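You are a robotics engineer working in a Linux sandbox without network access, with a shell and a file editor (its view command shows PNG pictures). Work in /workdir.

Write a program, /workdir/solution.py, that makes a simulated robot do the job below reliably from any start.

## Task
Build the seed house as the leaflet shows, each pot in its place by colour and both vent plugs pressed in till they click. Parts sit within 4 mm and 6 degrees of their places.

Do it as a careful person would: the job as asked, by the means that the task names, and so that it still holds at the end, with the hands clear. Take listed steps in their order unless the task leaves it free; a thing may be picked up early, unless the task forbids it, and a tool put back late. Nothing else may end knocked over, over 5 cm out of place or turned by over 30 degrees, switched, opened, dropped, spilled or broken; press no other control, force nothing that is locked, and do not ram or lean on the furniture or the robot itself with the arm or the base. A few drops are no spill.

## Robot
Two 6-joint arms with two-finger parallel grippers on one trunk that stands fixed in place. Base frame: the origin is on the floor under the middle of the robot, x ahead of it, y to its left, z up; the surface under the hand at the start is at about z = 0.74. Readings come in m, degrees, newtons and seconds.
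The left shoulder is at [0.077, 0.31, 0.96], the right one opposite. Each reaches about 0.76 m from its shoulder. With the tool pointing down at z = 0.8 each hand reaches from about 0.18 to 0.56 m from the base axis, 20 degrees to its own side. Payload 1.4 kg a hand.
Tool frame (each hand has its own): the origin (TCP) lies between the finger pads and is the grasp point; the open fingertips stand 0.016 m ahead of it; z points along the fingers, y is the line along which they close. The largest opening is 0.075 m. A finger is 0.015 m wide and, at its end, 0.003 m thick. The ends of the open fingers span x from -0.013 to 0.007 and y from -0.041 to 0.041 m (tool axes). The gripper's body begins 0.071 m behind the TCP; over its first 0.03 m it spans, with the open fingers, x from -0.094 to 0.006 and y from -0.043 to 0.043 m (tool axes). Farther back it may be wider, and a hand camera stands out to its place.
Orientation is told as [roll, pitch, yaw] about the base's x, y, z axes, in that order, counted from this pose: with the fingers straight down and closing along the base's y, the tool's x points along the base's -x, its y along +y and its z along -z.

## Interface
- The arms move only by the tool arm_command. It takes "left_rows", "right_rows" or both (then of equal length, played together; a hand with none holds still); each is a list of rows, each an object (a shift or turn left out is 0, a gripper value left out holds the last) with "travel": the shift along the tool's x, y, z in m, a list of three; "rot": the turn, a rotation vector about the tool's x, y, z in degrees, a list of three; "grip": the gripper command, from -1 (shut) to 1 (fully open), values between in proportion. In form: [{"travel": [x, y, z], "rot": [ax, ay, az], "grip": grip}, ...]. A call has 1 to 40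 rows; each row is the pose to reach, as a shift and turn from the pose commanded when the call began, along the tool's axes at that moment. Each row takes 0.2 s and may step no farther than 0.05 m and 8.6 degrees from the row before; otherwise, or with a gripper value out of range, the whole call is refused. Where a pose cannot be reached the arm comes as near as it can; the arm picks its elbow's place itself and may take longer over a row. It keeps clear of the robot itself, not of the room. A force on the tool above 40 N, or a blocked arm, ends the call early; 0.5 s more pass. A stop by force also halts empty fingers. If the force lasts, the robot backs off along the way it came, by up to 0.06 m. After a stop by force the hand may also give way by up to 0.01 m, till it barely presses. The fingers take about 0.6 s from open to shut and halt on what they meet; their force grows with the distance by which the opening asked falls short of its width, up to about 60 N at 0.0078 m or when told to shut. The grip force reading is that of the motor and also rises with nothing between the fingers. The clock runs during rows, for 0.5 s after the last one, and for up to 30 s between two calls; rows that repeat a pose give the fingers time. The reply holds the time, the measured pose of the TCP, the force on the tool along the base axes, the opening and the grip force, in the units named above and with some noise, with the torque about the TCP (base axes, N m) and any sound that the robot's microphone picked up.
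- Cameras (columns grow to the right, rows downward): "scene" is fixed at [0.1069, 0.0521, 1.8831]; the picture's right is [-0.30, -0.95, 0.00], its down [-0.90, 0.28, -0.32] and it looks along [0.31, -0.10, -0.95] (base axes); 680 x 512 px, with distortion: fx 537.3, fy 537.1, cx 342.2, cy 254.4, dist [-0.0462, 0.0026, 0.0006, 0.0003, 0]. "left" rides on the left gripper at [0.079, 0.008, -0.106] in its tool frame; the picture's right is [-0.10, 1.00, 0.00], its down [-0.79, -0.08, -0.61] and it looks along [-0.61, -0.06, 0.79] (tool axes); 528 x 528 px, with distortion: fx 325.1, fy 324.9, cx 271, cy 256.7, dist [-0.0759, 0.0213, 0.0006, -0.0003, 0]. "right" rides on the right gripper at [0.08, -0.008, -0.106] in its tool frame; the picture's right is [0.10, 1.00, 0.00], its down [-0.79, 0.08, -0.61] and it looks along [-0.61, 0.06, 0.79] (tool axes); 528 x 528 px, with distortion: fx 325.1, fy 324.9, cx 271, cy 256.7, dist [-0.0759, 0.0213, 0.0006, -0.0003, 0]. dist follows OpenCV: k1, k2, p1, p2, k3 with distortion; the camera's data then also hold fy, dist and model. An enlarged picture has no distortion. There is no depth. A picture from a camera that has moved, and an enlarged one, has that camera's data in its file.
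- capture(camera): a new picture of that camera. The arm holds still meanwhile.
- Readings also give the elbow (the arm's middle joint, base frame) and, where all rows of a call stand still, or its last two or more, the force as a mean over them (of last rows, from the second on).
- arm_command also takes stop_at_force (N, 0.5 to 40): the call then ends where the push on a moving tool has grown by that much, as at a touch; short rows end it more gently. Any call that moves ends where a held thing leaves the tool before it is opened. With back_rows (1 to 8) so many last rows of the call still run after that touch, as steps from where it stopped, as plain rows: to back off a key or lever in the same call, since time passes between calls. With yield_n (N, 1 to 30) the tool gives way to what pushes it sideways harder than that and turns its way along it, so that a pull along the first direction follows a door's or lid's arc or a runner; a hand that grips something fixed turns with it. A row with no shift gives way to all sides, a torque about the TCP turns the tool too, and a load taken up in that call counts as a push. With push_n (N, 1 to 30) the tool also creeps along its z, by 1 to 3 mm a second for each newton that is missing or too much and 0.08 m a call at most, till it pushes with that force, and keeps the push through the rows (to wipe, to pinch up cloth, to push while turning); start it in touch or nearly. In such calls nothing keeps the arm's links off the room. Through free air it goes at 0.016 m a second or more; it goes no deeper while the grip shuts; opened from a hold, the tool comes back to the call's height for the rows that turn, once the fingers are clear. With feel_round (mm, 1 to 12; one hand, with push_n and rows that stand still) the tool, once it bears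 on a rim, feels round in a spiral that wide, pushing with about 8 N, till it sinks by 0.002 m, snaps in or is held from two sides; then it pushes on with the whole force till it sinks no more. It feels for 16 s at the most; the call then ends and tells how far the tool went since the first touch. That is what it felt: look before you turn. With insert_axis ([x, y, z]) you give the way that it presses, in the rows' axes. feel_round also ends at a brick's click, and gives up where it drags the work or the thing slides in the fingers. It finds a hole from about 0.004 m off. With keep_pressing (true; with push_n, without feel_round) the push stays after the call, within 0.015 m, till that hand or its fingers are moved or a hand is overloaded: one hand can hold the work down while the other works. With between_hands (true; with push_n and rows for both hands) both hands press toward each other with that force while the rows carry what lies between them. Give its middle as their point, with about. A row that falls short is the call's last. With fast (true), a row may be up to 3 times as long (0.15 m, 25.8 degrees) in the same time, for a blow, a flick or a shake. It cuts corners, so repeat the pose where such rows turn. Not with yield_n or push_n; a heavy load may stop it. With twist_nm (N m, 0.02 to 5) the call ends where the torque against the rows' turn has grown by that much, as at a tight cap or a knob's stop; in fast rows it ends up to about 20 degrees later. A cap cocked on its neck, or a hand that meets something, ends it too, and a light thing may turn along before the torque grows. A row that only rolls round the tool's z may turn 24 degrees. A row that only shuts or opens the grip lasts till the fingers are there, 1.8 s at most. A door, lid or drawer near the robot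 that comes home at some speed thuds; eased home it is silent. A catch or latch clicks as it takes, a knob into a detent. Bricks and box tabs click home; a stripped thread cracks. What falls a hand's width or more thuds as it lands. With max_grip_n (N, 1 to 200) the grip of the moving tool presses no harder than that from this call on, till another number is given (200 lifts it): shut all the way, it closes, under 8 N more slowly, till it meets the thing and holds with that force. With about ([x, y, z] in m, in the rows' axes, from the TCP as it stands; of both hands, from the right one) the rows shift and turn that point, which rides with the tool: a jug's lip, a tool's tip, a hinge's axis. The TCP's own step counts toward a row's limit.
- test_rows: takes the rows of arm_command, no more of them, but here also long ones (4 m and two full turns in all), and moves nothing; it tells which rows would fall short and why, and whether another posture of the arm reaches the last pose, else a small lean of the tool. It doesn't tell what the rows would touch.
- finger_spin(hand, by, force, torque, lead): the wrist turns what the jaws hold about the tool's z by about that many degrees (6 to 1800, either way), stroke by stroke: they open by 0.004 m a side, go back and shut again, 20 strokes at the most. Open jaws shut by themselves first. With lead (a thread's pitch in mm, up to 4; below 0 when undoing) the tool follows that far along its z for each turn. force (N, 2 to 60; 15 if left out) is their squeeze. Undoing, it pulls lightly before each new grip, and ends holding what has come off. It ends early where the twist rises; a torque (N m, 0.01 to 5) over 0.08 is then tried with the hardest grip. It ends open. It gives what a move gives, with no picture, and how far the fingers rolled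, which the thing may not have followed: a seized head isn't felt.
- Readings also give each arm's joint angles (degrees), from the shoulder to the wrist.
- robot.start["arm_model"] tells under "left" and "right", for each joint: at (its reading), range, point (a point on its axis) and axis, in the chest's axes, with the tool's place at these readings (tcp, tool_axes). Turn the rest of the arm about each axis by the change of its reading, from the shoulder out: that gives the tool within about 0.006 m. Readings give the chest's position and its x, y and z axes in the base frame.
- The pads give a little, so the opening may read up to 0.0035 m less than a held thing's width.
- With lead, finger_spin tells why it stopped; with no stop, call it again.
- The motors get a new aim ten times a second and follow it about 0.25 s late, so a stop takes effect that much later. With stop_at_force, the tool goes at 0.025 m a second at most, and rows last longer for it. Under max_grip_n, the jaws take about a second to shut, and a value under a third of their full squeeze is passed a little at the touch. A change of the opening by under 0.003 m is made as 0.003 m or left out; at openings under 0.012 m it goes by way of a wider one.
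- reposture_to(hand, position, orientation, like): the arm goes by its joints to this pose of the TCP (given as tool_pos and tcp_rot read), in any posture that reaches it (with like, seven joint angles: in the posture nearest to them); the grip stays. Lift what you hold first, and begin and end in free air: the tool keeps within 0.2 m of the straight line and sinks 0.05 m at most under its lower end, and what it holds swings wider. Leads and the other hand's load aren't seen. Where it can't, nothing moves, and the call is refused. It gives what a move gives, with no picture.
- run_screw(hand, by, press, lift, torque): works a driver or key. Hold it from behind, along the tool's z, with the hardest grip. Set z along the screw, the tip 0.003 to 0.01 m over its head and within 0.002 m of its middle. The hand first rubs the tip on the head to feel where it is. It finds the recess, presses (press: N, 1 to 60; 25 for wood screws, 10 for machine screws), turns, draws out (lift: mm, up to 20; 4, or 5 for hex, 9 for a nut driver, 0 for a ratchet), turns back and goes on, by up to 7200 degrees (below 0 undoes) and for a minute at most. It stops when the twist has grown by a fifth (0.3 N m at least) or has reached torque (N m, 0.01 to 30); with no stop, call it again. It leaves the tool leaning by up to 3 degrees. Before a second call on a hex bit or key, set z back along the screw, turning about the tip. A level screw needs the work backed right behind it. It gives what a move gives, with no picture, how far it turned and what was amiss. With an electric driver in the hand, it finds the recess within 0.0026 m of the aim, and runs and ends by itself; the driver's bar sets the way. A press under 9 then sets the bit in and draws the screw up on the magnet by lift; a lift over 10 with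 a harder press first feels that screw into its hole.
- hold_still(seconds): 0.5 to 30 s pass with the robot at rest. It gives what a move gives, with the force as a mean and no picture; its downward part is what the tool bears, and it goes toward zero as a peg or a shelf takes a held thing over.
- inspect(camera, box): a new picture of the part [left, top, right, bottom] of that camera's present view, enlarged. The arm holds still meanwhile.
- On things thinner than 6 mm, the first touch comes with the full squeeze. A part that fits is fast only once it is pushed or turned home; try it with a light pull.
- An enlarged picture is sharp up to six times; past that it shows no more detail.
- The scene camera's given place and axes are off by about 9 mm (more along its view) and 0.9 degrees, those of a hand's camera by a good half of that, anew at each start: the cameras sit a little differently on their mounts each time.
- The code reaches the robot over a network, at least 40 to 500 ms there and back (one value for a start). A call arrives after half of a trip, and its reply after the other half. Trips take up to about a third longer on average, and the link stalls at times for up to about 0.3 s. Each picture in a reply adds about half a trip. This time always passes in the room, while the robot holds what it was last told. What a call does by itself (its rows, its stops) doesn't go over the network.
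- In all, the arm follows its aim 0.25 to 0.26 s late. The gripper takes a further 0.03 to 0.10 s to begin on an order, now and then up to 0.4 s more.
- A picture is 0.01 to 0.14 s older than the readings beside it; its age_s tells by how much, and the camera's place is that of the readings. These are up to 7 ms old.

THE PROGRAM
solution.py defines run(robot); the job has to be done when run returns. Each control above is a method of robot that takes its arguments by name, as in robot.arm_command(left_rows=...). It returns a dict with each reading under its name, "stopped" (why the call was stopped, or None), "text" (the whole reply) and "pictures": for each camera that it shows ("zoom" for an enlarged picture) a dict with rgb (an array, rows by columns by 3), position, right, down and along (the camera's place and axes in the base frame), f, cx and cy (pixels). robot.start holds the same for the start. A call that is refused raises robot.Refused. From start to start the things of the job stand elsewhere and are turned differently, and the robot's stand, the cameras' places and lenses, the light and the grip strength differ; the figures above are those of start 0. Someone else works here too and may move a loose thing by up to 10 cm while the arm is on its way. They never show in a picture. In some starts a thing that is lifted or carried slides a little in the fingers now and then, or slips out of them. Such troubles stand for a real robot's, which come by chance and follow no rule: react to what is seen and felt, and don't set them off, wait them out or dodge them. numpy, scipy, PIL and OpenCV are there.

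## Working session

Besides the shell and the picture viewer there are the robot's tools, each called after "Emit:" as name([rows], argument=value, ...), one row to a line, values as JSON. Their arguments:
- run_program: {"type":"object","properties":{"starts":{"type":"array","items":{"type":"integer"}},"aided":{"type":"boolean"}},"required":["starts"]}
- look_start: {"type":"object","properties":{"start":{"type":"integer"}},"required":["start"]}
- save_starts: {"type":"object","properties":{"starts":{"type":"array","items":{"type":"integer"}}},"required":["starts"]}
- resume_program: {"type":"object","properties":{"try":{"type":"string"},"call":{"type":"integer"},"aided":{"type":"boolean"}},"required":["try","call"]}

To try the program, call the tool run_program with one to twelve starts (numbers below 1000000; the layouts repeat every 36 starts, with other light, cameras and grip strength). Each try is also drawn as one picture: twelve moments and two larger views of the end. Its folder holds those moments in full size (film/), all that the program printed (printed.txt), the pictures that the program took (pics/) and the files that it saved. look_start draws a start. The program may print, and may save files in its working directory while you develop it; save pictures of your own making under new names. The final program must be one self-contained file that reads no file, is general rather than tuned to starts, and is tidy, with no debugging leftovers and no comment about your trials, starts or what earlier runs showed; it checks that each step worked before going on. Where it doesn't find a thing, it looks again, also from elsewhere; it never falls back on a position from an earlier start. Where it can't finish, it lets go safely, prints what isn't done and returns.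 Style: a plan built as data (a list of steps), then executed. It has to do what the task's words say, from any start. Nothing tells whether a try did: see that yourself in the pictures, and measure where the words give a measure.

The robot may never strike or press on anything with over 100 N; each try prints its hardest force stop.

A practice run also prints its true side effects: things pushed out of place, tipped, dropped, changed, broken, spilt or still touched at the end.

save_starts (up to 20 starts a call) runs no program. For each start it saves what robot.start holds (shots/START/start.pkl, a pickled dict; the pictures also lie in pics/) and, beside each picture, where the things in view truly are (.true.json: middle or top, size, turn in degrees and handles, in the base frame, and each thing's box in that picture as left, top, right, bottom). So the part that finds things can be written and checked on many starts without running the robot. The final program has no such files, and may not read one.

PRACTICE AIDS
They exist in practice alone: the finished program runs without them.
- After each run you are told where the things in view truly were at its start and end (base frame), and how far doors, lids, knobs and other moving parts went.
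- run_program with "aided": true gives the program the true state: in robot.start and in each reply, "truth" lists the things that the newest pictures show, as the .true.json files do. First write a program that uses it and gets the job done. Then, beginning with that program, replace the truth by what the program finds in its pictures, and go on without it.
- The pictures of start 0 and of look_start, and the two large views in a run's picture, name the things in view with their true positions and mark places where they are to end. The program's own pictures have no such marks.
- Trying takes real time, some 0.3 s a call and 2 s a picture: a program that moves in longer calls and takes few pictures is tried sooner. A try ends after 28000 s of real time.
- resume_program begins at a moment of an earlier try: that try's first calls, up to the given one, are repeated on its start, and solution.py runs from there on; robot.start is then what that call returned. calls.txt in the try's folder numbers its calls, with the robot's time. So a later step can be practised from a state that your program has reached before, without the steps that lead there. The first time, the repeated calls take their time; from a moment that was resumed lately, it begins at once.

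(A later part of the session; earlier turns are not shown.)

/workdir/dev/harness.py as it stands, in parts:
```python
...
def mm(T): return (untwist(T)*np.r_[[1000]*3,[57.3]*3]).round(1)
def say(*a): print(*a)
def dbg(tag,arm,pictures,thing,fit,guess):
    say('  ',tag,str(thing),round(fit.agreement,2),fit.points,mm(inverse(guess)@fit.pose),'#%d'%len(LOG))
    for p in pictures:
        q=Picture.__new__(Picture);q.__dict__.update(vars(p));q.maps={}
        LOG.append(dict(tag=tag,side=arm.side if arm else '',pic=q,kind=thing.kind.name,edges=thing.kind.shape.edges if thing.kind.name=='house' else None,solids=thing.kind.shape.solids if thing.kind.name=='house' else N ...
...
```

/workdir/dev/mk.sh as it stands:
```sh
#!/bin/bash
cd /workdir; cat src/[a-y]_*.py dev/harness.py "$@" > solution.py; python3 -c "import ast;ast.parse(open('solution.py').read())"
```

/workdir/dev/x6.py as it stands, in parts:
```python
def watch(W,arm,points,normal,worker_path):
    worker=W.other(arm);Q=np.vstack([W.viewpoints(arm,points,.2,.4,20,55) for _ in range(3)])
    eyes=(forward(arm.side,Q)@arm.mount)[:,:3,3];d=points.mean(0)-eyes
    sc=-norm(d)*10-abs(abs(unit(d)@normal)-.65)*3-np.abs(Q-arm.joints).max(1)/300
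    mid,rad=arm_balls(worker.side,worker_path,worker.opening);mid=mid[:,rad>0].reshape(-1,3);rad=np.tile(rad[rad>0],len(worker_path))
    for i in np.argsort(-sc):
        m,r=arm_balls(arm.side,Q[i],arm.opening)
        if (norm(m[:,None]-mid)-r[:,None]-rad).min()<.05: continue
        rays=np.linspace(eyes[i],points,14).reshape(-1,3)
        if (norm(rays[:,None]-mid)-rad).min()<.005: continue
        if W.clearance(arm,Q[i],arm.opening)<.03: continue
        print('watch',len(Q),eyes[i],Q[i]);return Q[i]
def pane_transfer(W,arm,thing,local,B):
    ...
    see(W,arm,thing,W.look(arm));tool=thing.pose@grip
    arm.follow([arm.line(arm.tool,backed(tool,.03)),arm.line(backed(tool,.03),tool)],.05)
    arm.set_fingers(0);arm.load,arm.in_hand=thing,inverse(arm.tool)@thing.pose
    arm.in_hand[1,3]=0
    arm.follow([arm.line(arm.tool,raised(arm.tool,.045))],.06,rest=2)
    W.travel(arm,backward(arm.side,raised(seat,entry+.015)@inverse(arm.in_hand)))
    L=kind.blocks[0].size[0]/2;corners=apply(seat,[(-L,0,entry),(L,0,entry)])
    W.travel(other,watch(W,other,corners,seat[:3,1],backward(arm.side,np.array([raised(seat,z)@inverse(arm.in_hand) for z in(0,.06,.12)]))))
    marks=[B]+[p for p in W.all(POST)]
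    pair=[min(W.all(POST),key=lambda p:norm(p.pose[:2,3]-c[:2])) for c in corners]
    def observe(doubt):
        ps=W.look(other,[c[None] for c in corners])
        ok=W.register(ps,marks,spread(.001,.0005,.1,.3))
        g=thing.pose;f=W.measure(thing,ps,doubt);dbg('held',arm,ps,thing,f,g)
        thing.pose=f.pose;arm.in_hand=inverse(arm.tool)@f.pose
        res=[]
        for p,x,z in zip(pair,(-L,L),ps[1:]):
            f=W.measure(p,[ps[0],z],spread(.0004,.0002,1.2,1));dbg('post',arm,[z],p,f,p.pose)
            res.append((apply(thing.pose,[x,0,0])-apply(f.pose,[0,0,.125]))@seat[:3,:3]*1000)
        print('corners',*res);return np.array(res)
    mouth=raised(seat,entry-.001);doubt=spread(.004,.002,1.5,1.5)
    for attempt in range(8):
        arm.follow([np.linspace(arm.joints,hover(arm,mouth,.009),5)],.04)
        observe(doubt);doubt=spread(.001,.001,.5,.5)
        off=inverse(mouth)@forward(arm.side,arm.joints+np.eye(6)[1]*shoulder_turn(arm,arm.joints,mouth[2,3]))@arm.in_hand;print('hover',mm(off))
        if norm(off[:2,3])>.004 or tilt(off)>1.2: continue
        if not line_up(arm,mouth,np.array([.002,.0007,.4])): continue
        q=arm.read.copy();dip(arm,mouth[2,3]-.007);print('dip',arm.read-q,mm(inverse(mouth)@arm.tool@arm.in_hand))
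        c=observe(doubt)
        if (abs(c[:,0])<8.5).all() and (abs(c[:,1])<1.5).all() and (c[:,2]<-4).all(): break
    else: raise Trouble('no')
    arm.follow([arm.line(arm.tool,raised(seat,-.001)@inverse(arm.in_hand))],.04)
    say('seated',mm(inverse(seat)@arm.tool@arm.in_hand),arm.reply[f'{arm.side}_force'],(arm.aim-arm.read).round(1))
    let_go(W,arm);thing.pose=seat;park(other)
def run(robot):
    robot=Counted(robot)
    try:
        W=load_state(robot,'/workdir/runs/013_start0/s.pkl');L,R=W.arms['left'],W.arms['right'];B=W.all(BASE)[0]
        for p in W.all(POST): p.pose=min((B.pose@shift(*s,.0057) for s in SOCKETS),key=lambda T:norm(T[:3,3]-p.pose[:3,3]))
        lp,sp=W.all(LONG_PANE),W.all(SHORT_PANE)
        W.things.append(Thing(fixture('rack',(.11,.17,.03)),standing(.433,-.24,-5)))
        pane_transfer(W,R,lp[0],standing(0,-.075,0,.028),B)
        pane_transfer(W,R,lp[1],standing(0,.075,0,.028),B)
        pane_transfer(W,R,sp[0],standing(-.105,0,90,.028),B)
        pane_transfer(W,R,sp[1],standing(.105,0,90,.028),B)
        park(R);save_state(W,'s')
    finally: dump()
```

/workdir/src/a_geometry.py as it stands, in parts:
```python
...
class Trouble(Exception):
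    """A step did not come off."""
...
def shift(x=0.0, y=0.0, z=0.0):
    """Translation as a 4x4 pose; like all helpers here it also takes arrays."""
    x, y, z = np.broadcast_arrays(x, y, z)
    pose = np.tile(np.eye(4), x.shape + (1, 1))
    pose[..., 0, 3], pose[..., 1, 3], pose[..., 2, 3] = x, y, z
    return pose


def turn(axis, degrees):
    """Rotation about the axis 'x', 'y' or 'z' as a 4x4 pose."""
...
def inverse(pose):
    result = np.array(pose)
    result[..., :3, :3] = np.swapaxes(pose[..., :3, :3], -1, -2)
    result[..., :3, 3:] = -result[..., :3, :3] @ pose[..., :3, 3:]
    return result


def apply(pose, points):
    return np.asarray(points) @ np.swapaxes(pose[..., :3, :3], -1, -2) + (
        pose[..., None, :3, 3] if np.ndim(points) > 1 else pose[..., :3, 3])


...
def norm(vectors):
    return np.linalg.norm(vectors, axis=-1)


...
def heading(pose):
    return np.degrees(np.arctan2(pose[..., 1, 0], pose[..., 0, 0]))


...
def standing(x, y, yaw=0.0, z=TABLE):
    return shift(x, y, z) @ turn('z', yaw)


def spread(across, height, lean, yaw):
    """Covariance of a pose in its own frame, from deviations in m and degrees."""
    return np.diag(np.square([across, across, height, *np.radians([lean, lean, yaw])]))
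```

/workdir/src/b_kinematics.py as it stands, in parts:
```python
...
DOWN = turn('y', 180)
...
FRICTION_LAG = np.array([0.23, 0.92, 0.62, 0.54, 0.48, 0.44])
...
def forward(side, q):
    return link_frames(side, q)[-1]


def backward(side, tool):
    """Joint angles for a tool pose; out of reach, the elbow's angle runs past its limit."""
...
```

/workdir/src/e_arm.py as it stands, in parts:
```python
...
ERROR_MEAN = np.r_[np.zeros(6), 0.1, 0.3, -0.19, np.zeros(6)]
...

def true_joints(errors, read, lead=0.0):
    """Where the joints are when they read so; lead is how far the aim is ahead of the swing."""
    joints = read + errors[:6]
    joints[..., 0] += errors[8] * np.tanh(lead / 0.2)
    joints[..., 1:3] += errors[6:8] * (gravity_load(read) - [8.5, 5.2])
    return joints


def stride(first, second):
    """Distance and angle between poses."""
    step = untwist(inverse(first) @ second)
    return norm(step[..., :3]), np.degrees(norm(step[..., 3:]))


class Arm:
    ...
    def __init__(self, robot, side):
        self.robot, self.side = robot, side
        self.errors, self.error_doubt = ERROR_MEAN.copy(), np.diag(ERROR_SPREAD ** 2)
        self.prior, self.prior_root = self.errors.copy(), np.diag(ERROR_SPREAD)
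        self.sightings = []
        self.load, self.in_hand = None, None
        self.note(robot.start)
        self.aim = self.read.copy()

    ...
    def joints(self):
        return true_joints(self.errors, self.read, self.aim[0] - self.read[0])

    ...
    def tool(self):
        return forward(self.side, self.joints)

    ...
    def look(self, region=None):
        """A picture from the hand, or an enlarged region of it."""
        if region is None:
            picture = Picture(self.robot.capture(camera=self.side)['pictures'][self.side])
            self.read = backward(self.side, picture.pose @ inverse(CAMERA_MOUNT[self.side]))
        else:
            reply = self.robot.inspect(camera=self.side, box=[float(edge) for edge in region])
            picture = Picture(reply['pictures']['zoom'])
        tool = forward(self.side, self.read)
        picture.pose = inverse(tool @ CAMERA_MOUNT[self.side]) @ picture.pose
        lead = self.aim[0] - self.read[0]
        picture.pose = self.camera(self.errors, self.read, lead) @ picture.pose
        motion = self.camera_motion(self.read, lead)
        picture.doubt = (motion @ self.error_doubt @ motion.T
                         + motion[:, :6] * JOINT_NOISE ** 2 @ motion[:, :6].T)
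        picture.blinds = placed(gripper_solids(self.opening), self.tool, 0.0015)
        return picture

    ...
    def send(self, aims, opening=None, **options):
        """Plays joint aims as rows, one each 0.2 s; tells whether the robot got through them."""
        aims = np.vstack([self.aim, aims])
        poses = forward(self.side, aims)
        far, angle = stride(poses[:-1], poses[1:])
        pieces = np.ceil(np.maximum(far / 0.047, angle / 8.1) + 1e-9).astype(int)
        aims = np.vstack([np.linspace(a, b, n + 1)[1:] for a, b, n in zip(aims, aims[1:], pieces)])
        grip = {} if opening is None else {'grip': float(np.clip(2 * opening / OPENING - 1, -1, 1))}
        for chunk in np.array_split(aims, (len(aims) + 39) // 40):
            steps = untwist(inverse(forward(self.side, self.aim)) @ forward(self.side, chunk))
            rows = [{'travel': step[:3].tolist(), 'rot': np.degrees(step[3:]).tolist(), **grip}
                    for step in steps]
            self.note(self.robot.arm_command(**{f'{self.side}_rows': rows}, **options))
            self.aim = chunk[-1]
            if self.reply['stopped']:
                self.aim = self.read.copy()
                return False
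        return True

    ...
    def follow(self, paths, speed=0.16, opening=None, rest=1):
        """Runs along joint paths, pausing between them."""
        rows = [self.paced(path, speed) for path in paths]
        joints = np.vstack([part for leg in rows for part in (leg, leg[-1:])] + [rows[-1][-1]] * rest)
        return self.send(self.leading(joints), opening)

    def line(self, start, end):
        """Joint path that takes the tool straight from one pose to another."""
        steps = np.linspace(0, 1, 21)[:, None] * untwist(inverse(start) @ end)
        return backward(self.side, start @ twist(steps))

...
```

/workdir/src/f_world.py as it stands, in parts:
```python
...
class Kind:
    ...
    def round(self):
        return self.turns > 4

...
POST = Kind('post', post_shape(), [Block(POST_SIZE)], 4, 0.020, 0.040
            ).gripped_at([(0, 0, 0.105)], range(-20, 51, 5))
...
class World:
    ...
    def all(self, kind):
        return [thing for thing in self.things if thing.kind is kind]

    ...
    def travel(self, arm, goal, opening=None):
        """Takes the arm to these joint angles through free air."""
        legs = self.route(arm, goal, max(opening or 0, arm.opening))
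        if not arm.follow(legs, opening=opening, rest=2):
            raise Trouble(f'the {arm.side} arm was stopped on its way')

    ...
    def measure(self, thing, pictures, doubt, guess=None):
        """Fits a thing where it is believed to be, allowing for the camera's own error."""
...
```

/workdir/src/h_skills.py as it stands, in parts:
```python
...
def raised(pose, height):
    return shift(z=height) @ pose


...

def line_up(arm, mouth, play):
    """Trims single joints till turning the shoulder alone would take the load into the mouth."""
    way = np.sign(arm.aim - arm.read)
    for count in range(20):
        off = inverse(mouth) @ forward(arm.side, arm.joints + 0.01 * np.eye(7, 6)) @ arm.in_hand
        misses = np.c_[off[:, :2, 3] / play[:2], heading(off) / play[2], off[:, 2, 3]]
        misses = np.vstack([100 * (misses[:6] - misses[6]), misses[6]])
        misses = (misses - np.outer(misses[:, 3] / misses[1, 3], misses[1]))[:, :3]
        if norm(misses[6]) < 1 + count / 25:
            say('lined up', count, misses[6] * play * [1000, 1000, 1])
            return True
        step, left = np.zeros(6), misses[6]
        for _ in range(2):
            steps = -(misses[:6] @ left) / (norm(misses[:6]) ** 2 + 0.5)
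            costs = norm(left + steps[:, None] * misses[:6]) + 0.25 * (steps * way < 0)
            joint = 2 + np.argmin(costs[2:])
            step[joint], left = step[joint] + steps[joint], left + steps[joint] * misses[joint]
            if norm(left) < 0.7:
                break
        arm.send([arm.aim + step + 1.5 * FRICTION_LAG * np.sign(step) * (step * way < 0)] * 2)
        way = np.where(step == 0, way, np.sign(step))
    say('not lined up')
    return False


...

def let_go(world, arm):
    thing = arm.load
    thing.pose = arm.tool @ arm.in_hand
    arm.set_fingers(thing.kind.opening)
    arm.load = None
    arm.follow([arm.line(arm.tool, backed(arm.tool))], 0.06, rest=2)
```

Emit:
resume_program(try="013_start0", call=168)

```text
start 0: the program ran to its end; ended at 595 s after 71 calls; force stops 0; side effects: none; picture: runs/020_start0/film.png
truly, at the start (base frame, m): seed house base middle [0.5, -0.016, 0.754], turned 17.0 degrees; seedling pot middle [0.279, 0.008, 0.763], turned 113.0 degrees; seedling pot middle [0.476, 0.172, 0.763], turned -38.0 degrees; seedling pot middle [0.371, 0.35, 0.763], turned 139.0 degrees; seedling pot middle [0.503, 0.279, 0.763], turned 78.0 degrees; seedling pot middle [0.402, 0.271, 0.763], turned -133.0 degrees; seedling pot middle [0.312, 0.174, 0.763], turned 158.0 degrees; corner post middle [0.447, -0.399, 0.808], turned -92.0 degrees; corner post middle [0.499, -0.402, 0.808], turned -92.0 degrees; corner post middle [0.395, -0.397, 0.808], turned -92.0 degrees; corner post middle [0.343, -0.395, 0.808], turned -92.0 degrees; long pane middle [0.436, -0.294, 0.796], turned -5.0 degrees; long pane middle [0.439, -0.258, 0.796], turned -5.0 degrees; short pane middle [0.442, -0.223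, 0.796], turned -5.0 degrees; short pane middle [0.445, -0.187, 0.796], turned -5.0 degrees; seed house roof middle [0.544, 0.467, 0.758], turned -71.0 degrees
truly, at the end (base frame, m): seed house base middle [0.426, -0.016, 0.754], turned 2.0 degrees; seedling pot middle [0.279, 0.008, 0.763], turned 113.0 degrees; seedling pot middle [0.49, -0.044, 0.773], turned -58.0 degrees; seedling pot middle [0.371, 0.35, 0.763], turned 139.0 degrees; seedling pot middle [0.503, 0.279, 0.763], turned 78.0 degrees; seedling pot middle [0.402, 0.271, 0.763], turned -133.0 degrees; seedling pot middle [0.425, 0.017, 0.773], turned 163.0 degrees; corner post middle [0.528, 0.063, 0.808], turned -88.0 degrees; corner post middle [0.533, -0.087, 0.808], turned -88.0 degrees; corner post middle [0.318, 0.055, 0.808], turned 2.0 degrees; corner post middle [0.324, -0.094, 0.808], turned -89.0 degrees; long pane middle [0.436, -0.294, 0.796], turned -5.0 degrees; long pane middle [0.439, -0.258, 0.796], turned -5.0 degrees; short pane middle [0.442, -0.223, 0.796], turned -5.0 degrees; short pane middle [0.445, -0.187, 0.796], turned -5.0 degrees; seed house roof middle [0.544, 0.467, 0.758], turned -71.0 degrees
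[ 27.38   5.66  94.7   57.15 -11.21  25.15]
[0.11 0.42 0.54 0.11 0.61 0.4 ] [0.1 0.5 0.5 0.1 0.6 0.4]
[0.24 0.64 0.35 0.25 0.45 0.46] [0.3 0.7 0.3 0.3 0.4 0.5]
[0.25 0.57 0.51 0.38 0.47 0.25] [0.3 0.6 0.5 0.4 0.5 0.3]
[0.11 0.7  0.33 0.49 0.59 0.5 ] [0.1 0.7 0.3 0.5 0.6 0.5]
[0.22 0.7  0.14 0.58 0.33 0.66] [0.3 0.7 0.2 0.5 0.3 0.6]
[0.23 0.43 0.34 0.39 0.64 0.43] [0.2 0.5 0.2 0.4 0.6 0.4]
[0.29 0.74 0.3  0.59 0.38 0.59] [0.3 0.8 0.3 0.6 0.3 0.6]
[0.4  0.48 0.44 0.53 0.25 0.65] [0.4 0.5 0.5 0.4 0.2 0.6]
[0.43 0.5  0.64 0.48 0.14 0.8 ] [0.4 0.6 0.6 0.5 0.2 0.7]
[0.28 0.47 0.43 0.22 0.49 0.47] [0.3 0.6 0.3 0.2 0.5 0.4]
[0.37 0.69 0.36 0.42 0.25 0.32] [0.3 0.7 0.4 0.4 0.3 0.3]
[0.17 0.7  0.37 0.41 0.69 0.33] [0.2 0.7 0.4 0.4 0.7 0.3]
[0.19 0.62 0.21 0.37 0.5  0.32] [0.2 0.6 0.2 0.4 0.5 0.4]
[0.21 0.45 0.5  0.16 0.33 0.28] [0.2 0.5 0.5 0.2 0.4 0.3]
```

```bash
cd /workdir && cat > dev/t22.py <<'E'
exec(open('/workdir/dev/lib.py').read())
D=pickle.load(open('runs/020_start0/d.pkl','rb'));q,r,j,t=[np.array(c) for c in zip(*D)]
lag=q-r;print(lag.mean(0),lag.std(0));print(np.corrcoef(lag.T).round(2))
A=forward('right',q-lag.mean(0));B=forward('right',r)
d=np.c_[(B[:,:3,3]-A[:,:3,3])*1000,np.degrees(Rotation.from_matrix(B[:,:3,:3]@A[:,:3,:3].transpose(0,2,1)).as_rotvec())]
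print(d.std(0));print(np.corrcoef(d.T).round(2));print(d[:12].round(2));print([np.corrcoef(d[1:,i],d[:-1,i])[0,1].round(2) for i in range(6)])
E
python3 dev/t22.py
```

```text
[0.259 0.573 0.395 0.367 0.417 0.472] [0.095 0.122 0.149 0.155 0.164 0.152]
[[ 1.   -0.08  0.11  0.03 -0.71  0.49]
 [-0.08  1.   -0.36  0.53  0.08  0.17]
 [ 0.11 -0.36  1.   -0.1   0.03 -0.11]
 [ 0.03  0.53 -0.1   1.    0.03  0.29]
 [-0.71  0.08  0.03  0.03  1.   -0.44]
 [ 0.49  0.17 -0.11  0.29 -0.44  1.  ]]
[0.76  0.494 0.943 0.15  0.238 0.136]
[[ 1.    0.35  0.72  0.48 -0.77 -0.04]
 [ 0.35  1.    0.4   0.46 -0.42  0.05]
 [ 0.72  0.4   1.    0.55 -0.89 -0.  ]
 [ 0.48  0.46  0.55  1.   -0.39  0.09]
 [-0.77 -0.42 -0.89 -0.39  1.    0.  ]
 [-0.04  0.05 -0.    0.09  0.    1.  ]]
[[-0.51  0.22 -0.35 -0.25  0.16  0.01]
 [-0.61 -0.28  0.05 -0.07  0.06 -0.  ]
 [ 0.49  0.32  0.65  0.11 -0.14 -0.21]
 [-0.01  0.42  0.55 -0.07 -0.24  0.1 ]
 [-0.41  0.22 -0.45  0.02 -0.04  0.24]
 [ 0.19 -0.38 -1.05 -0.24  0.06 -0.09]
 [ 0.39  0.02  0.65  0.11 -0.24  0.09]
 [ 0.99 -0.08 -0.15  0.11 -0.04  0.09]
 [ 1.39  0.12  0.95  0.2  -0.14  0.23]
 [-0.21 -0.48 -0.55 -0.16  0.16 -0.05]
 [ 0.06 -0.07  0.49  0.26 -0.05 -0.18]
 [ 0.07 -0.13  0.71 -0.09 -0.24 -0.15]]
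[np.float64(0.04), np.float64(0.07), np.float64(-0.09), np.float64(-0.05), np.float64(0.06), np.float64(0.11)]
```

```bash
cd /workdir && python3 - <<'E'
s=open('src/e_arm.py').read()
s=s.replace('''def true_joints(errors, read, lead=0.0):
    """Where the joints are when they read so; lead is how far the aim is ahead of the swing."""''','''def true_joints(errors, read, lead=0.0):
    """Where the joints are when they read so; lead (-1 to 1) is the way the swing last went."""''')
s=s.replace("errors[8] * np.tanh(lead / 0.2)","errors[8] * lead")
s=s.replace("self.aim[0] - self.read[0])","self.lead)")
s=s.replace("        lead = self.aim[0] - self.read[0]\n","        lead = self.lead\n")
s=s.replace("        self.load, self.in_hand = None, None\n","        self.load, self.in_hand, self.lead = None, None, 0.0\n")
s=s.replace('''        poses = forward(self.side, aims)
        far, angle = stride(poses[:-1], poses[1:])
        pieces''','''        swing = self.read[0]
        for aim in aims[1:, 0]:
            moved = np.clip(0, aim - swing - FRICTION_LAG[0], aim - swing + FRICTION_LAG[0])
            swing, self.lead = swing + moved, np.clip(self.lead - moved / ERROR_MEAN[8], -1, 1)
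        poses = forward(self.side, aims)
        far, angle = stride(poses[:-1], poses[1:])
        pieces''')
open('src/e_arm.py','w').write(s)
s=open('src/h_skills.py').read()
a=s.index('def line_up');b=s.index('def let_go')
s=s[:a]+'''def line_up(arm, mouth, play, height):
    """Trims single joints till turning the shoulder alone would take the load into the mouth."""
    extra = np.zeros(6)
    for count in range(25):
        off = inverse(mouth) @ forward(arm.side, arm.joints + 0.01 * np.eye(7, 6)) @ arm.in_hand
        misses = np.c_[off[:, :2, 3] / play[:2], heading(off) / play[2], off[:, 2, 3]]
        misses = np.vstack([100 * (misses[:6] - misses[6]), misses[6]])
        step, low = np.zeros(6), height - misses[6, 3]
        step[1] = low / misses[1, 3] * (low > 0.002)
        misses = (misses - np.outer(misses[:, 3] / misses[1, 3], misses[1]))[:, :3]
        left = misses[6]
        if norm(left) < 1 + count / 25 and not step.any():
            say('lined up', count, misses[6] * play * [1000, 1000, 1], round(1000 * (height - low), 1))
            return True
        for _ in range(2):
            if norm(left) > 0.7:
                steps = -(misses[:6] @ left) / (norm(misses[:6]) ** 2 + 0.5)
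                joint = 2 + np.argmin(norm(left + steps[:, None] * misses[:6])[2:])
                step[joint], left = step[joint] + steps[joint], left + steps[joint] * misses[joint]
        before = arm.read
        arm.send([before + step + np.sign(step) * (0.8 * FRICTION_LAG + extra)] * 2)
        extra += 0.6 * np.clip(np.sign(step) * (before + step - arm.read), -0.3, 0.3)
    say('not lined up')
    return False


def shoulder_turn(arm, joints, height):
    """How far the shoulder alone has to turn to bring the load to this height."""
    levels = (forward(arm.side, joints + np.outer([0, 1], np.eye(6)[1])) @ arm.in_hand)[:, 2, 3]
    return (height - levels[0]) / (levels[1] - levels[0])


def hover(arm, mouth, height):
    """Joint angles from which the shoulder alone lowers the load into the mouth."""
    joints = backward(arm.side, mouth @ inverse(arm.in_hand))
    return joints + np.eye(6)[1] * shoulder_turn(arm, joints, mouth[2, 3] + height)


def dip(arm, height):
    """Lowers the load by the shoulder, while friction holds the other joints."""
    angles = shoulder_turn(arm, arm.joints, height) * np.array([0, 0.25, 0.5, 0.75, 1, 1])
    arm.send(arm.read + np.outer(angles + FRICTION_LAG[1], np.eye(6)[1]))


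'''+s[b:]
open('src/h_skills.py','w').write(s)
s=open('dev/x6.py').read()
s=s.replace("-.65)*3","-.35)*8").replace(".2,.4,20,55",".2,.4,25,70")
s=s.replace("marks=[B]+[p for p in W.all(POST)]","marks=[B]")
s=s.replace("dbg('post',arm,[z],p,f,p.pose)\n","dbg('post',arm,[z],p,f,p.pose);p.pose=f.pose\n")
s=s.replace("f=W.measure(p,[ps[0],z],spread(.0004,.0002,1.2,1))","f=W.measure(p,[ps[0],z],spread(.0004,.0002,1.2,1),nominal[id(p)])")
a=s.index("    mouth=raised(seat");b=s.index("    arm.follow([arm.line(arm.tool,raised(seat,-.001)")
s=s[:a]+'''    doubt=spread(.004,.002,1.5,1.5);nominal={id(p):p.pose for p in pair};good=0
    def mouth_():
        t=[apply(inverse(seat)@p.pose,[0,0,.125]) for p in pair];d=t[1]-t[0]
        return seat@standing(*(t[0]+t[1])[:2]/2,np.degrees(np.arctan2(d[1],d[0])),entry-.001)
    for attempt in range(9):
        mouth=mouth_();arm.follow([np.linspace(arm.joints,hover(arm,mouth,.011),5)],.04)
        line_up(arm,mouth,np.array([.004,.002,1]),.008)
        observe(doubt);doubt=spread(.001,.001,.5,.5);mouth=mouth_()
        if not line_up(arm,mouth,np.array([.002,.0006,.35]),.007): continue
        q=arm.read.copy();dip(arm,mouth[2,3]-.006);print('dip',arm.read-q,mm(inverse(mouth)@arm.tool@arm.in_hand))
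        c=observe(doubt)
        if (abs(c[:,0])<8.8).all() and (abs(c[:,1])<1.5).all() and (c[:,2]<-3).all():
            good+=1;print('IN')
            if attempt>=2: break
        else: print('OUT')
    else: raise Trouble('no')
'''+s[b:]
s=s.replace("        lp,sp=","""        q=backward('right',shift(.40,-.1,1.0)@turn('y',-10)@DOWN);W.travel(R,q)
        for sg in(1,-1):
            R.send([q-sg*3,q-sg*3,q-sg*1.5,q,q])
            for k in range(2):
                ps=W.look(R);f=W.measure(B,ps,spread(.002,.001,.1,.3));print('play',sg,k,R.lead,(R.aim-R.read).round(1),mm(inverse(B.pose)@f.pose));R.send([R.read]*2)
        lp,sp=""").replace("        pane_transfer(W,R,sp[1]","        #pane_transfer(W,R,sp[1]")
open('dev/x6.py','w').write(s)
s=open('dev/harness.py').read()
s=s.replace("    say('  ',tag,str(thing)","    (say if fit.agreement<.6 or VERBOSE else log_only)('  ',tag,str(thing)").replace("def dbg(","VERBOSE=False\ndef log_only(*a): print(*a,file=open('fits.txt','a'))\ndef dbg(")
open('dev/harness.py','w').write(s)
E
dev/mk.sh dev/x6.py
```

```text
(no output)
```

Emit:
resume_program(try="013_start0", call=168)

```text
start 0: the program crashed; ended at 626 s after 152 calls; force stops 0; side effects: sh pane2 is still touched; picture: runs/021_start0/film.png
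truly, at the start (base frame, m): seed house base middle [0.5, -0.016, 0.754], turned 17.0 degrees; seedling pot middle [0.279, 0.008, 0.763], turned 113.0 degrees; seedling pot middle [0.476, 0.172, 0.763], turned -38.0 degrees; seedling pot middle [0.371, 0.35, 0.763], turned 139.0 degrees; seedling pot middle [0.503, 0.279, 0.763], turned 78.0 degrees; seedling pot middle [0.402, 0.271, 0.763], turned -133.0 degrees; seedling pot middle [0.312, 0.174, 0.763], turned 158.0 degrees; corner post middle [0.447, -0.399, 0.808], turned -92.0 degrees; corner post middle [0.499, -0.402, 0.808], turned -92.0 degrees; corner post middle [0.395, -0.397, 0.808], turned -92.0 degrees; corner post middle [0.343, -0.395, 0.808], turned -92.0 degrees; long pane middle [0.436, -0.294, 0.796], turned -5.0 degrees; long pane middle [0.439, -0.258, 0.796], turned -5.0 degrees; short pane middle [0.442, -0.223, 0.796], turned -5.0 degrees; short pane middle [0.445, -0.187, 0.796], turned -5.0 degrees; seed house roof middle [0.544, 0.467, 0.758], turned -71.0 degrees
truly, at the end (base frame, m): seed house base middle [0.426, -0.016, 0.754], turned 2.0 degrees; seedling pot middle [0.279, 0.008, 0.763], turned 113.0 degrees; seedling pot middle [0.49, -0.044, 0.773], turned -58.0 degrees; seedling pot middle [0.371, 0.35, 0.763], turned 139.0 degrees; seedling pot middle [0.503, 0.279, 0.763], turned 78.0 degrees; seedling pot middle [0.402, 0.271, 0.763], turned -133.0 degrees; seedling pot middle [0.425, 0.017, 0.773], turned 163.0 degrees; corner post middle [0.528, 0.064, 0.808], turned -88.0 degrees; corner post middle [0.534, -0.087, 0.808], turned -87.0 degrees; corner post middle [0.317, 0.056, 0.809], turned 2.0 degrees; corner post middle [0.324, -0.095, 0.808], turned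 -88.0 degrees; long pane middle [0.429, -0.091, 0.818], turned 2.0 degrees; long pane middle [0.422, 0.06, 0.818], turned 2.0 degrees; short pane middle [0.32, -0.021, 0.93], turned 93.0 degrees; short pane middle [0.445, -0.187, 0.796], turned -5.0 degrees; seed house roof middle [0.544, 0.467, 0.758], turned -71.0 degrees
.46] [-8.27  1.85  4.25]
lined up 2 [-1.3   0.18  0.13] 6.0
dip [-0.05  1.35  0.42 -0.12 -0.02  0.11] [-2.7 -1.9 -7.6 -0.7  0.6 -0. ]
corners [ 5.56 -0.21 -6.72] [-10.57  -1.25  -8.19]
OUT
lined up 0 [-0.36  1.75  0.12] 6.6
corners [ 6.9  -0.25  3.62] [-5.18  0.86  4.68]
lined up 11 [-0.9   0.31  0.24] 6.0
dip [ 0.    1.32  0.45 -0.13  0.    0.07] [-2.7 -1.5 -7.5 -0.2  0.5  0.2]
corners [10.57 -2.72 -7.11] [-6.7   0.46 -8.34]
OUT
lined up 1 [ 2.12 -0.88 -0.19] 8.7
corners [4.54 1.31 4.16] [-7.31 -1.87  6.79]
lined up 3 [-1.26  0.16  0.05] 11.4
dip [ 0.04  1.49 -0.21  0.29  0.07  0.08] [-2.4  0.  -0.5  0.3  0.3  0. ]
corners [3.04 0.68 0.26] [-8.77  1.39 -1.24]
OUT
lined up 1 [-0.36 -0.05  0.03] 8.3
corners [5.46 1.81 6.39] [-6.4   1.86  7.95]
lined up 1 [-1.33  0.31 -0.03] 8.0
dip [-0.    2.01 -0.32  0.52  0.02  0.03] [-3.6 -1.9 -7.8 -1.3  1.  -0. ]
corners [ 5.49  0.41 -6.24] [-10.7   -1.87  -9.84]
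OUT
lined up 2 [-0.92  1.14  0.17] 6.1
corners [ 6.68 -2.48  2.85] [-5.18 -0.56  4.02]
lined up 4 [-0.3  -0.36 -0.03] 6.3
dip [ 0.01  1.29  0.4  -0.01  0.11  0.01] [-2.7 -2.1 -6.9  0.1  0.7  0. ]
corners [ 5.55  0.33 -5.83] [-7.7   0.06 -7.99]
IN
seated [-1.  -0.7  1.3 -0.1  0.1 -0.1] [1.6, 1.6, 4.3] [ 0.2  1.1  0.9 -1.2 -0.4 -0.6]
== right short pane score 12.1 lean 10.0 [0.02 0.   0.09] call 314
Traceback (most recent call last):
  File "solution.py", line 1302, in run
    pane_transfer(W,R,sp[0],standing(-.105,0,90,.028),B)
    ~~~~~~~~~~~~~^^^^^^^^^^^^^^^^^^^^^^^^^^^^^^^^^^^^^^^
  File "solution.py", line 1256, in pane_transfer
    W.travel(other,watch(W,other,corners,seat[:3,1],backward(arm.side,np.array([raised(seat,z)@inverse(arm.in_hand) for z in(0,.06,.12)]))))
    ~~~~~~~~^^^^^^^^^^^^^^^^^^^^^^^^^^^^^^^^^^^^^^^^^^^^^^^^^^^^^^^^^^^^^^^^^^^^^^^^^^^^^^^^^^^^^^^^^^^^^^^^^^^^^^^^^^^^^^^^^^^^^^^^^^^^^^^^
  File "solution.py", line 945, in travel
    legs = self.route(arm, goal, max(opening or 0, arm.opening))
  File "solution.py", line 907, in route
    ends = self.clearance(arm, np.array([start, goal]), opening, carried)
                               ~~~~~~~~^^^^^^^^^^^^^^^
ValueError: setting an array element with a sequence. The requested array has an inhomogeneous shape after 1 dimensions. The detected shape was (2,) + inhomogeneous part.
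```

```bash
cd /workdir && head -32 runs/021_start0/printed.txt
```

```text
play 1 0 1.0 [0.2 1.1 0.2 0.7 0.5 0.4] [-0.5 -0.2 -0.7 -0.1  0.1 -0.1]
play 1 1 1.0 [ 0.1 -0.1  0.1 -0.2  0.1  0. ] [ 0.3 -1.1 -0.1 -0.   0.1 -0.1]
play -1 0 -1.0 [-0.5 -1.3 -0.  -1.  -0.2 -0.5] [-0.  -0.7  0.1 -0.1 -0.   0.1]
play -1 1 -1.0 [-0.1  0.1 -0.   0.1 -0.1  0. ] [-1.2  0.1 -0.  -0.   0.   0.1]
== right long pane score 14.1 lean 15.0 [0.   0.   0.09] call 179
watch 701 [0.48 0.07 1.04] [ -13.82   43.19   82.33   54.97  -57.9  -109.39]
lined up 0 [-1.97 -0.35 -0.06] 8.0
corners [4.08 3.19 4.57] [-8.62  3.62  7.71]
lined up 2 [-1.52 -0.11 -0.12] 7.6
dip [ 0.06  2.31  0.24 -0.07  0.04  0.03] [-4.5 -1.  -9.5 -0.9  0.9 -0.1]
corners [ 6.76  0.69 -8.17] [-10.75  -0.68 -12.12]
OUT
lined up 0 [-1.53  0.18  0.33] 7.4
corners [ 3.93 -1.63  3.48] [-8.36  0.05  7.58]
lined up 3 [-2.15 -0.09  0.05] 5.9
dip [0.11 1.93 0.13 0.07 0.05 0.02] [-5.2 -0.6 -8.   0.   0.4  0.1]
corners [ 6.69  0.85 -7.78] [-10.4   -1.79  -9.59]
OUT
lined up 0 [ 0.46 -1.85 -0.3 ] 9.9
corners [ 4.6  -1.69  6.3 ] [-7.61 -0.09  8.84]
lined up 5 [-0.21 -0.39  0.16] 8.6
dip [-0.08  2.33  0.42 -0.19  0.09 -0.1 ] [-3.  -2.1 -9.5 -0.4  1.1  0.2]
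corners [ 6.43  0.62 -7.87] [ -8.95  -0.03 -12.29]
OUT
lined up 0 [-0.27  0.17  0.16] 7.1
corners [ 5.86 -2.58  3.52] [-6.57 -0.97  6.94]
lined up 4 [-0.02  0.54  0.21] 6.2
dip [ 0.01  2.14  0.33 -0.22  0.02 -0.06] [ -2.5  -0.7 -10.1   0.1   0.7   0.3]
corners [ 6.36  0.51 -9.33] [ -7.77   0.24 -12.46]
IN
seated [-1.3 -0.2  1.6 -0.   0.3 -0.2] [1.8, 1.7, 5.2] [ 0.2  1.   1.1 -1.4 -0.6  0.2]
== right long pane score 12.3 lean 30.0 [0.   0.   0.09] call 236
```

```bash
cd /workdir && ls . src dev runs && wc -l src/* dev/harness.py dev/x6.py && cat src/a_geometry.py src/b_kinematics.py
```

```text
.:
dev
pics
runs
shots
solution.py
src
start0

dev:
dims.py
e1.py
e2.py
e3.py
e4.py
fits.pkl
fits2.pkl
harness.py
k0.py
kin0.py
layouts.pkl
layouts.py
leaf0.py
lib.py
mk.sh
montage.py
ortho.py
plot.py
reach.py
t1.py
t10.py
t11.py
t12.py
t13.py
t14.py
t15.py
t16.py
t17.py
t18.py
t19.py
t2.py
t20.py
t21.py
t22.py
t3.py
t4.py
t5.py
t6.py
t7.py
t8.py
t9.py
v0.py
x1.py
x2.py
x3.py
x4.py
x5.py
x6.py
x7.py
xfer.py

runs:
002_start1
004_start0
005_start12
005_start29
005_start4
006_start5
006_start7
007_start12
007_start29
007_start4
008_start12
008_start29
008_start4
009_start0
010_start0
011_start0
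012_start0
013_start0
014_start0
015_start0
016_start0
017_start0
018_start0
019_start0
020_start0
021_start0

src:
a_geometry.py
b_kinematics.py
c_shapes.py
d_vision.py
e_arm.py
f_world.py
h_skills.py
   95 src/a_geometry.py
   65 src/b_kinematics.py
  196 src/c_shapes.py
  179 src/d_vision.py
  217 src/e_arm.py
  256 src/f_world.py
  142 src/h_skills.py
   78 dev/harness.py
   77 dev/x6.py
 1305 total
"""Build the seed house with a two-armed robot whose joints are soft and badly zeroed."""
import itertools
from dataclasses import dataclass, field

import cv2
import numpy as np
from scipy.optimize import least_squares
from scipy.spatial import ConvexHull
from scipy.spatial.transform import Rotation

TABLE = 0.74


class Trouble(Exception):
    """A step did not come off."""


# ---------------------------------------------------------------- geometry (m, degrees)

def shift(x=0.0, y=0.0, z=0.0):
    """Translation as a 4x4 pose; like all helpers here it also takes arrays."""
    x, y, z = np.broadcast_arrays(x, y, z)
    pose = np.tile(np.eye(4), x.shape + (1, 1))
    pose[..., 0, 3], pose[..., 1, 3], pose[..., 2, 3] = x, y, z
    return pose


def turn(axis, degrees):
    """Rotation about the axis 'x', 'y' or 'z' as a 4x4 pose."""
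    angle = np.radians(degrees)
    i, j = {'x': (1, 2), 'y': (2, 0), 'z': (0, 1)}[axis]
    pose = np.tile(np.eye(4), np.shape(angle) + (1, 1))
    pose[..., i, i] = pose[..., j, j] = np.cos(angle)
    pose[..., j, i] = np.sin(angle)
    pose[..., i, j] = -np.sin(angle)
    return pose


def inverse(pose):
    result = np.array(pose)
    result[..., :3, :3] = np.swapaxes(pose[..., :3, :3], -1, -2)
    result[..., :3, 3:] = -result[..., :3, :3] @ pose[..., :3, 3:]
    return result


def apply(pose, points):
    return np.asarray(points) @ np.swapaxes(pose[..., :3, :3], -1, -2) + (
        pose[..., None, :3, 3] if np.ndim(points) > 1 else pose[..., :3, 3])


def twist(vector):
    """Pose from a shift and a rotation vector in radians."""
    vector = np.asarray(vector, float)
    pose = shift(vector[..., 0], vector[..., 1], vector[..., 2])
    rotation = Rotation.from_rotvec(vector[..., 3:].reshape(-1, 3)).as_matrix()
    pose[..., :3, :3] = rotation.reshape(vector.shape[:-1] + (3, 3))
    return pose


def untwist(pose):
    rotation = Rotation.from_matrix(pose[..., :3, :3].reshape(-1, 3, 3)).as_rotvec()
    return np.concatenate([pose[..., :3, 3], rotation.reshape(pose.shape[:-2] + (3,))], -1)


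def adjoint(pose):
    """Carries a small twist from the frame of the pose to the frame it is given in."""
    rotation, place = pose[:3, :3], pose[:3, 3]
    return np.block([[rotation, np.cross(place, rotation.T).T], [np.zeros((3, 3)), rotation]])


def norm(vectors):
    return np.linalg.norm(vectors, axis=-1)


def unit(vectors):
    return vectors / np.maximum(norm(vectors)[..., None], 1e-12)


def heading(pose):
    return np.degrees(np.arctan2(pose[..., 1, 0], pose[..., 0, 0]))


def tilt(pose):
    return np.degrees(np.arccos(np.clip(pose[..., 2, 2], -1, 1)))


def standing(x, y, yaw=0.0, z=TABLE):
    return shift(x, y, z) @ turn('z', yaw)


def spread(across, height, lean, yaw):
    """Covariance of a pose in its own frame, from deviations in m and degrees."""
    return np.diag(np.square([across, across, height, *np.radians([lean, lean, yaw])]))


# ---------------------------------------------------------------- the arms' build

SIDE = {'left': 1, 'right': -1}
DOWN = turn('y', 180)
UPPER_ARM, FOREARM, ELBOW_RISE, WRIST, HAND, HAND_DROP = 0.264, 0.245, 0.06, 0.074, 0.1663, 0.044
JOINT_LOW = np.array([-110, -85, 20, -88, -88, -118])
JOINT_HIGH = np.array([110, 118, 170, 88, 88, 118])
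FRICTION_LAG = np.array([0.23, 0.92, 0.62, 0.54, 0.48, 0.44])
OPENING = 0.075


def shoulder(side):
    return np.array([0.06, 0.3 * SIDE[side], 0.96])


def link_frames(side, q):
    """Frames after each joint (swing, shoulder, elbow, pitch, yaw, roll), then the tool's."""
    steps = [shift(*shoulder(side)) @ turn('z', q[..., 0]),
             shift(0.02) @ turn('y', q[..., 1]),
             shift(z=UPPER_ARM) @ turn('y', q[..., 2] - 90),
             shift(FOREARM, 0, ELBOW_RISE) @ turn('y', q[..., 3]),
             shift(WRIST) @ turn('z', q[..., 4]),
             turn('x', q[..., 5]),
             shift(HAND, 0, -HAND_DROP) @ turn('y', 90)]
    return list(itertools.accumulate(steps, np.matmul))


def forward(side, q):
    return link_frames(side, q)[-1]


def backward(side, tool):
    """Joint angles for a tool pose; out of reach, the elbow's angle runs past its limit."""
    x, y, z = (tool[..., :3, i] for i in range(3))
    wrist = tool[..., :3, 3] - HAND * z - HAND_DROP * x - shoulder(side)
    swing = np.arctan2(wrist[..., 1], wrist[..., 0])
    cos, sin = np.cos(swing), np.sin(swing)
    pitch = np.arctan2(-z[..., 2], z[..., 0] * cos + z[..., 1] * sin)
    out = np.hypot(wrist[..., 0], wrist[..., 1]) - 0.02 - WRIST * np.cos(pitch)
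    up = wrist[..., 2] + WRIST * np.sin(pitch)
    far, lower = np.hypot(out, up), np.hypot(FOREARM, ELBOW_RISE)
    bend = np.clip((UPPER_ARM ** 2 + far ** 2 - lower ** 2) / (2 * UPPER_ARM * far), -1, 1)
    rise = np.arctan2(up, out) + np.arccos(bend)
    fore = np.arctan2(ELBOW_RISE, FOREARM) - np.arctan2(up - UPPER_ARM * np.sin(rise),
                                                        out - UPPER_ARM * np.cos(rise))
    top = np.stack([np.sin(pitch) * cos, np.sin(pitch) * sin, np.cos(pitch)], -1)
    beyond = 10 * np.maximum(far - UPPER_ARM - lower, 0)
    return np.degrees(np.stack([
        swing, np.pi / 2 - rise, fore + rise - beyond, pitch - fore,
        np.arcsin(np.clip(z[..., 1] * cos - z[..., 0] * sin, -1, 1)),
        np.arctan2((y * top).sum(-1), -(x * top).sum(-1))], -1))


def joint_room(q):
    """Degrees left to the nearest joint limit."""
    return np.minimum(q - JOINT_LOW, JOINT_HIGH - q).min(-1)


def gravity_load(q):
    """Rough torques of the arm's own weight on shoulder and elbow."""
    fore = np.radians(q[..., 1] + q[..., 2] - 90)
    elbow = 4.9 * np.cos(fore) + 1.4 * np.sin(fore) + 1.3 * np.cos(fore + np.radians(q[..., 3]))
    return np.stack([elbow + 8.4 * np.sin(np.radians(q[..., 1])), elbow], -1)
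```

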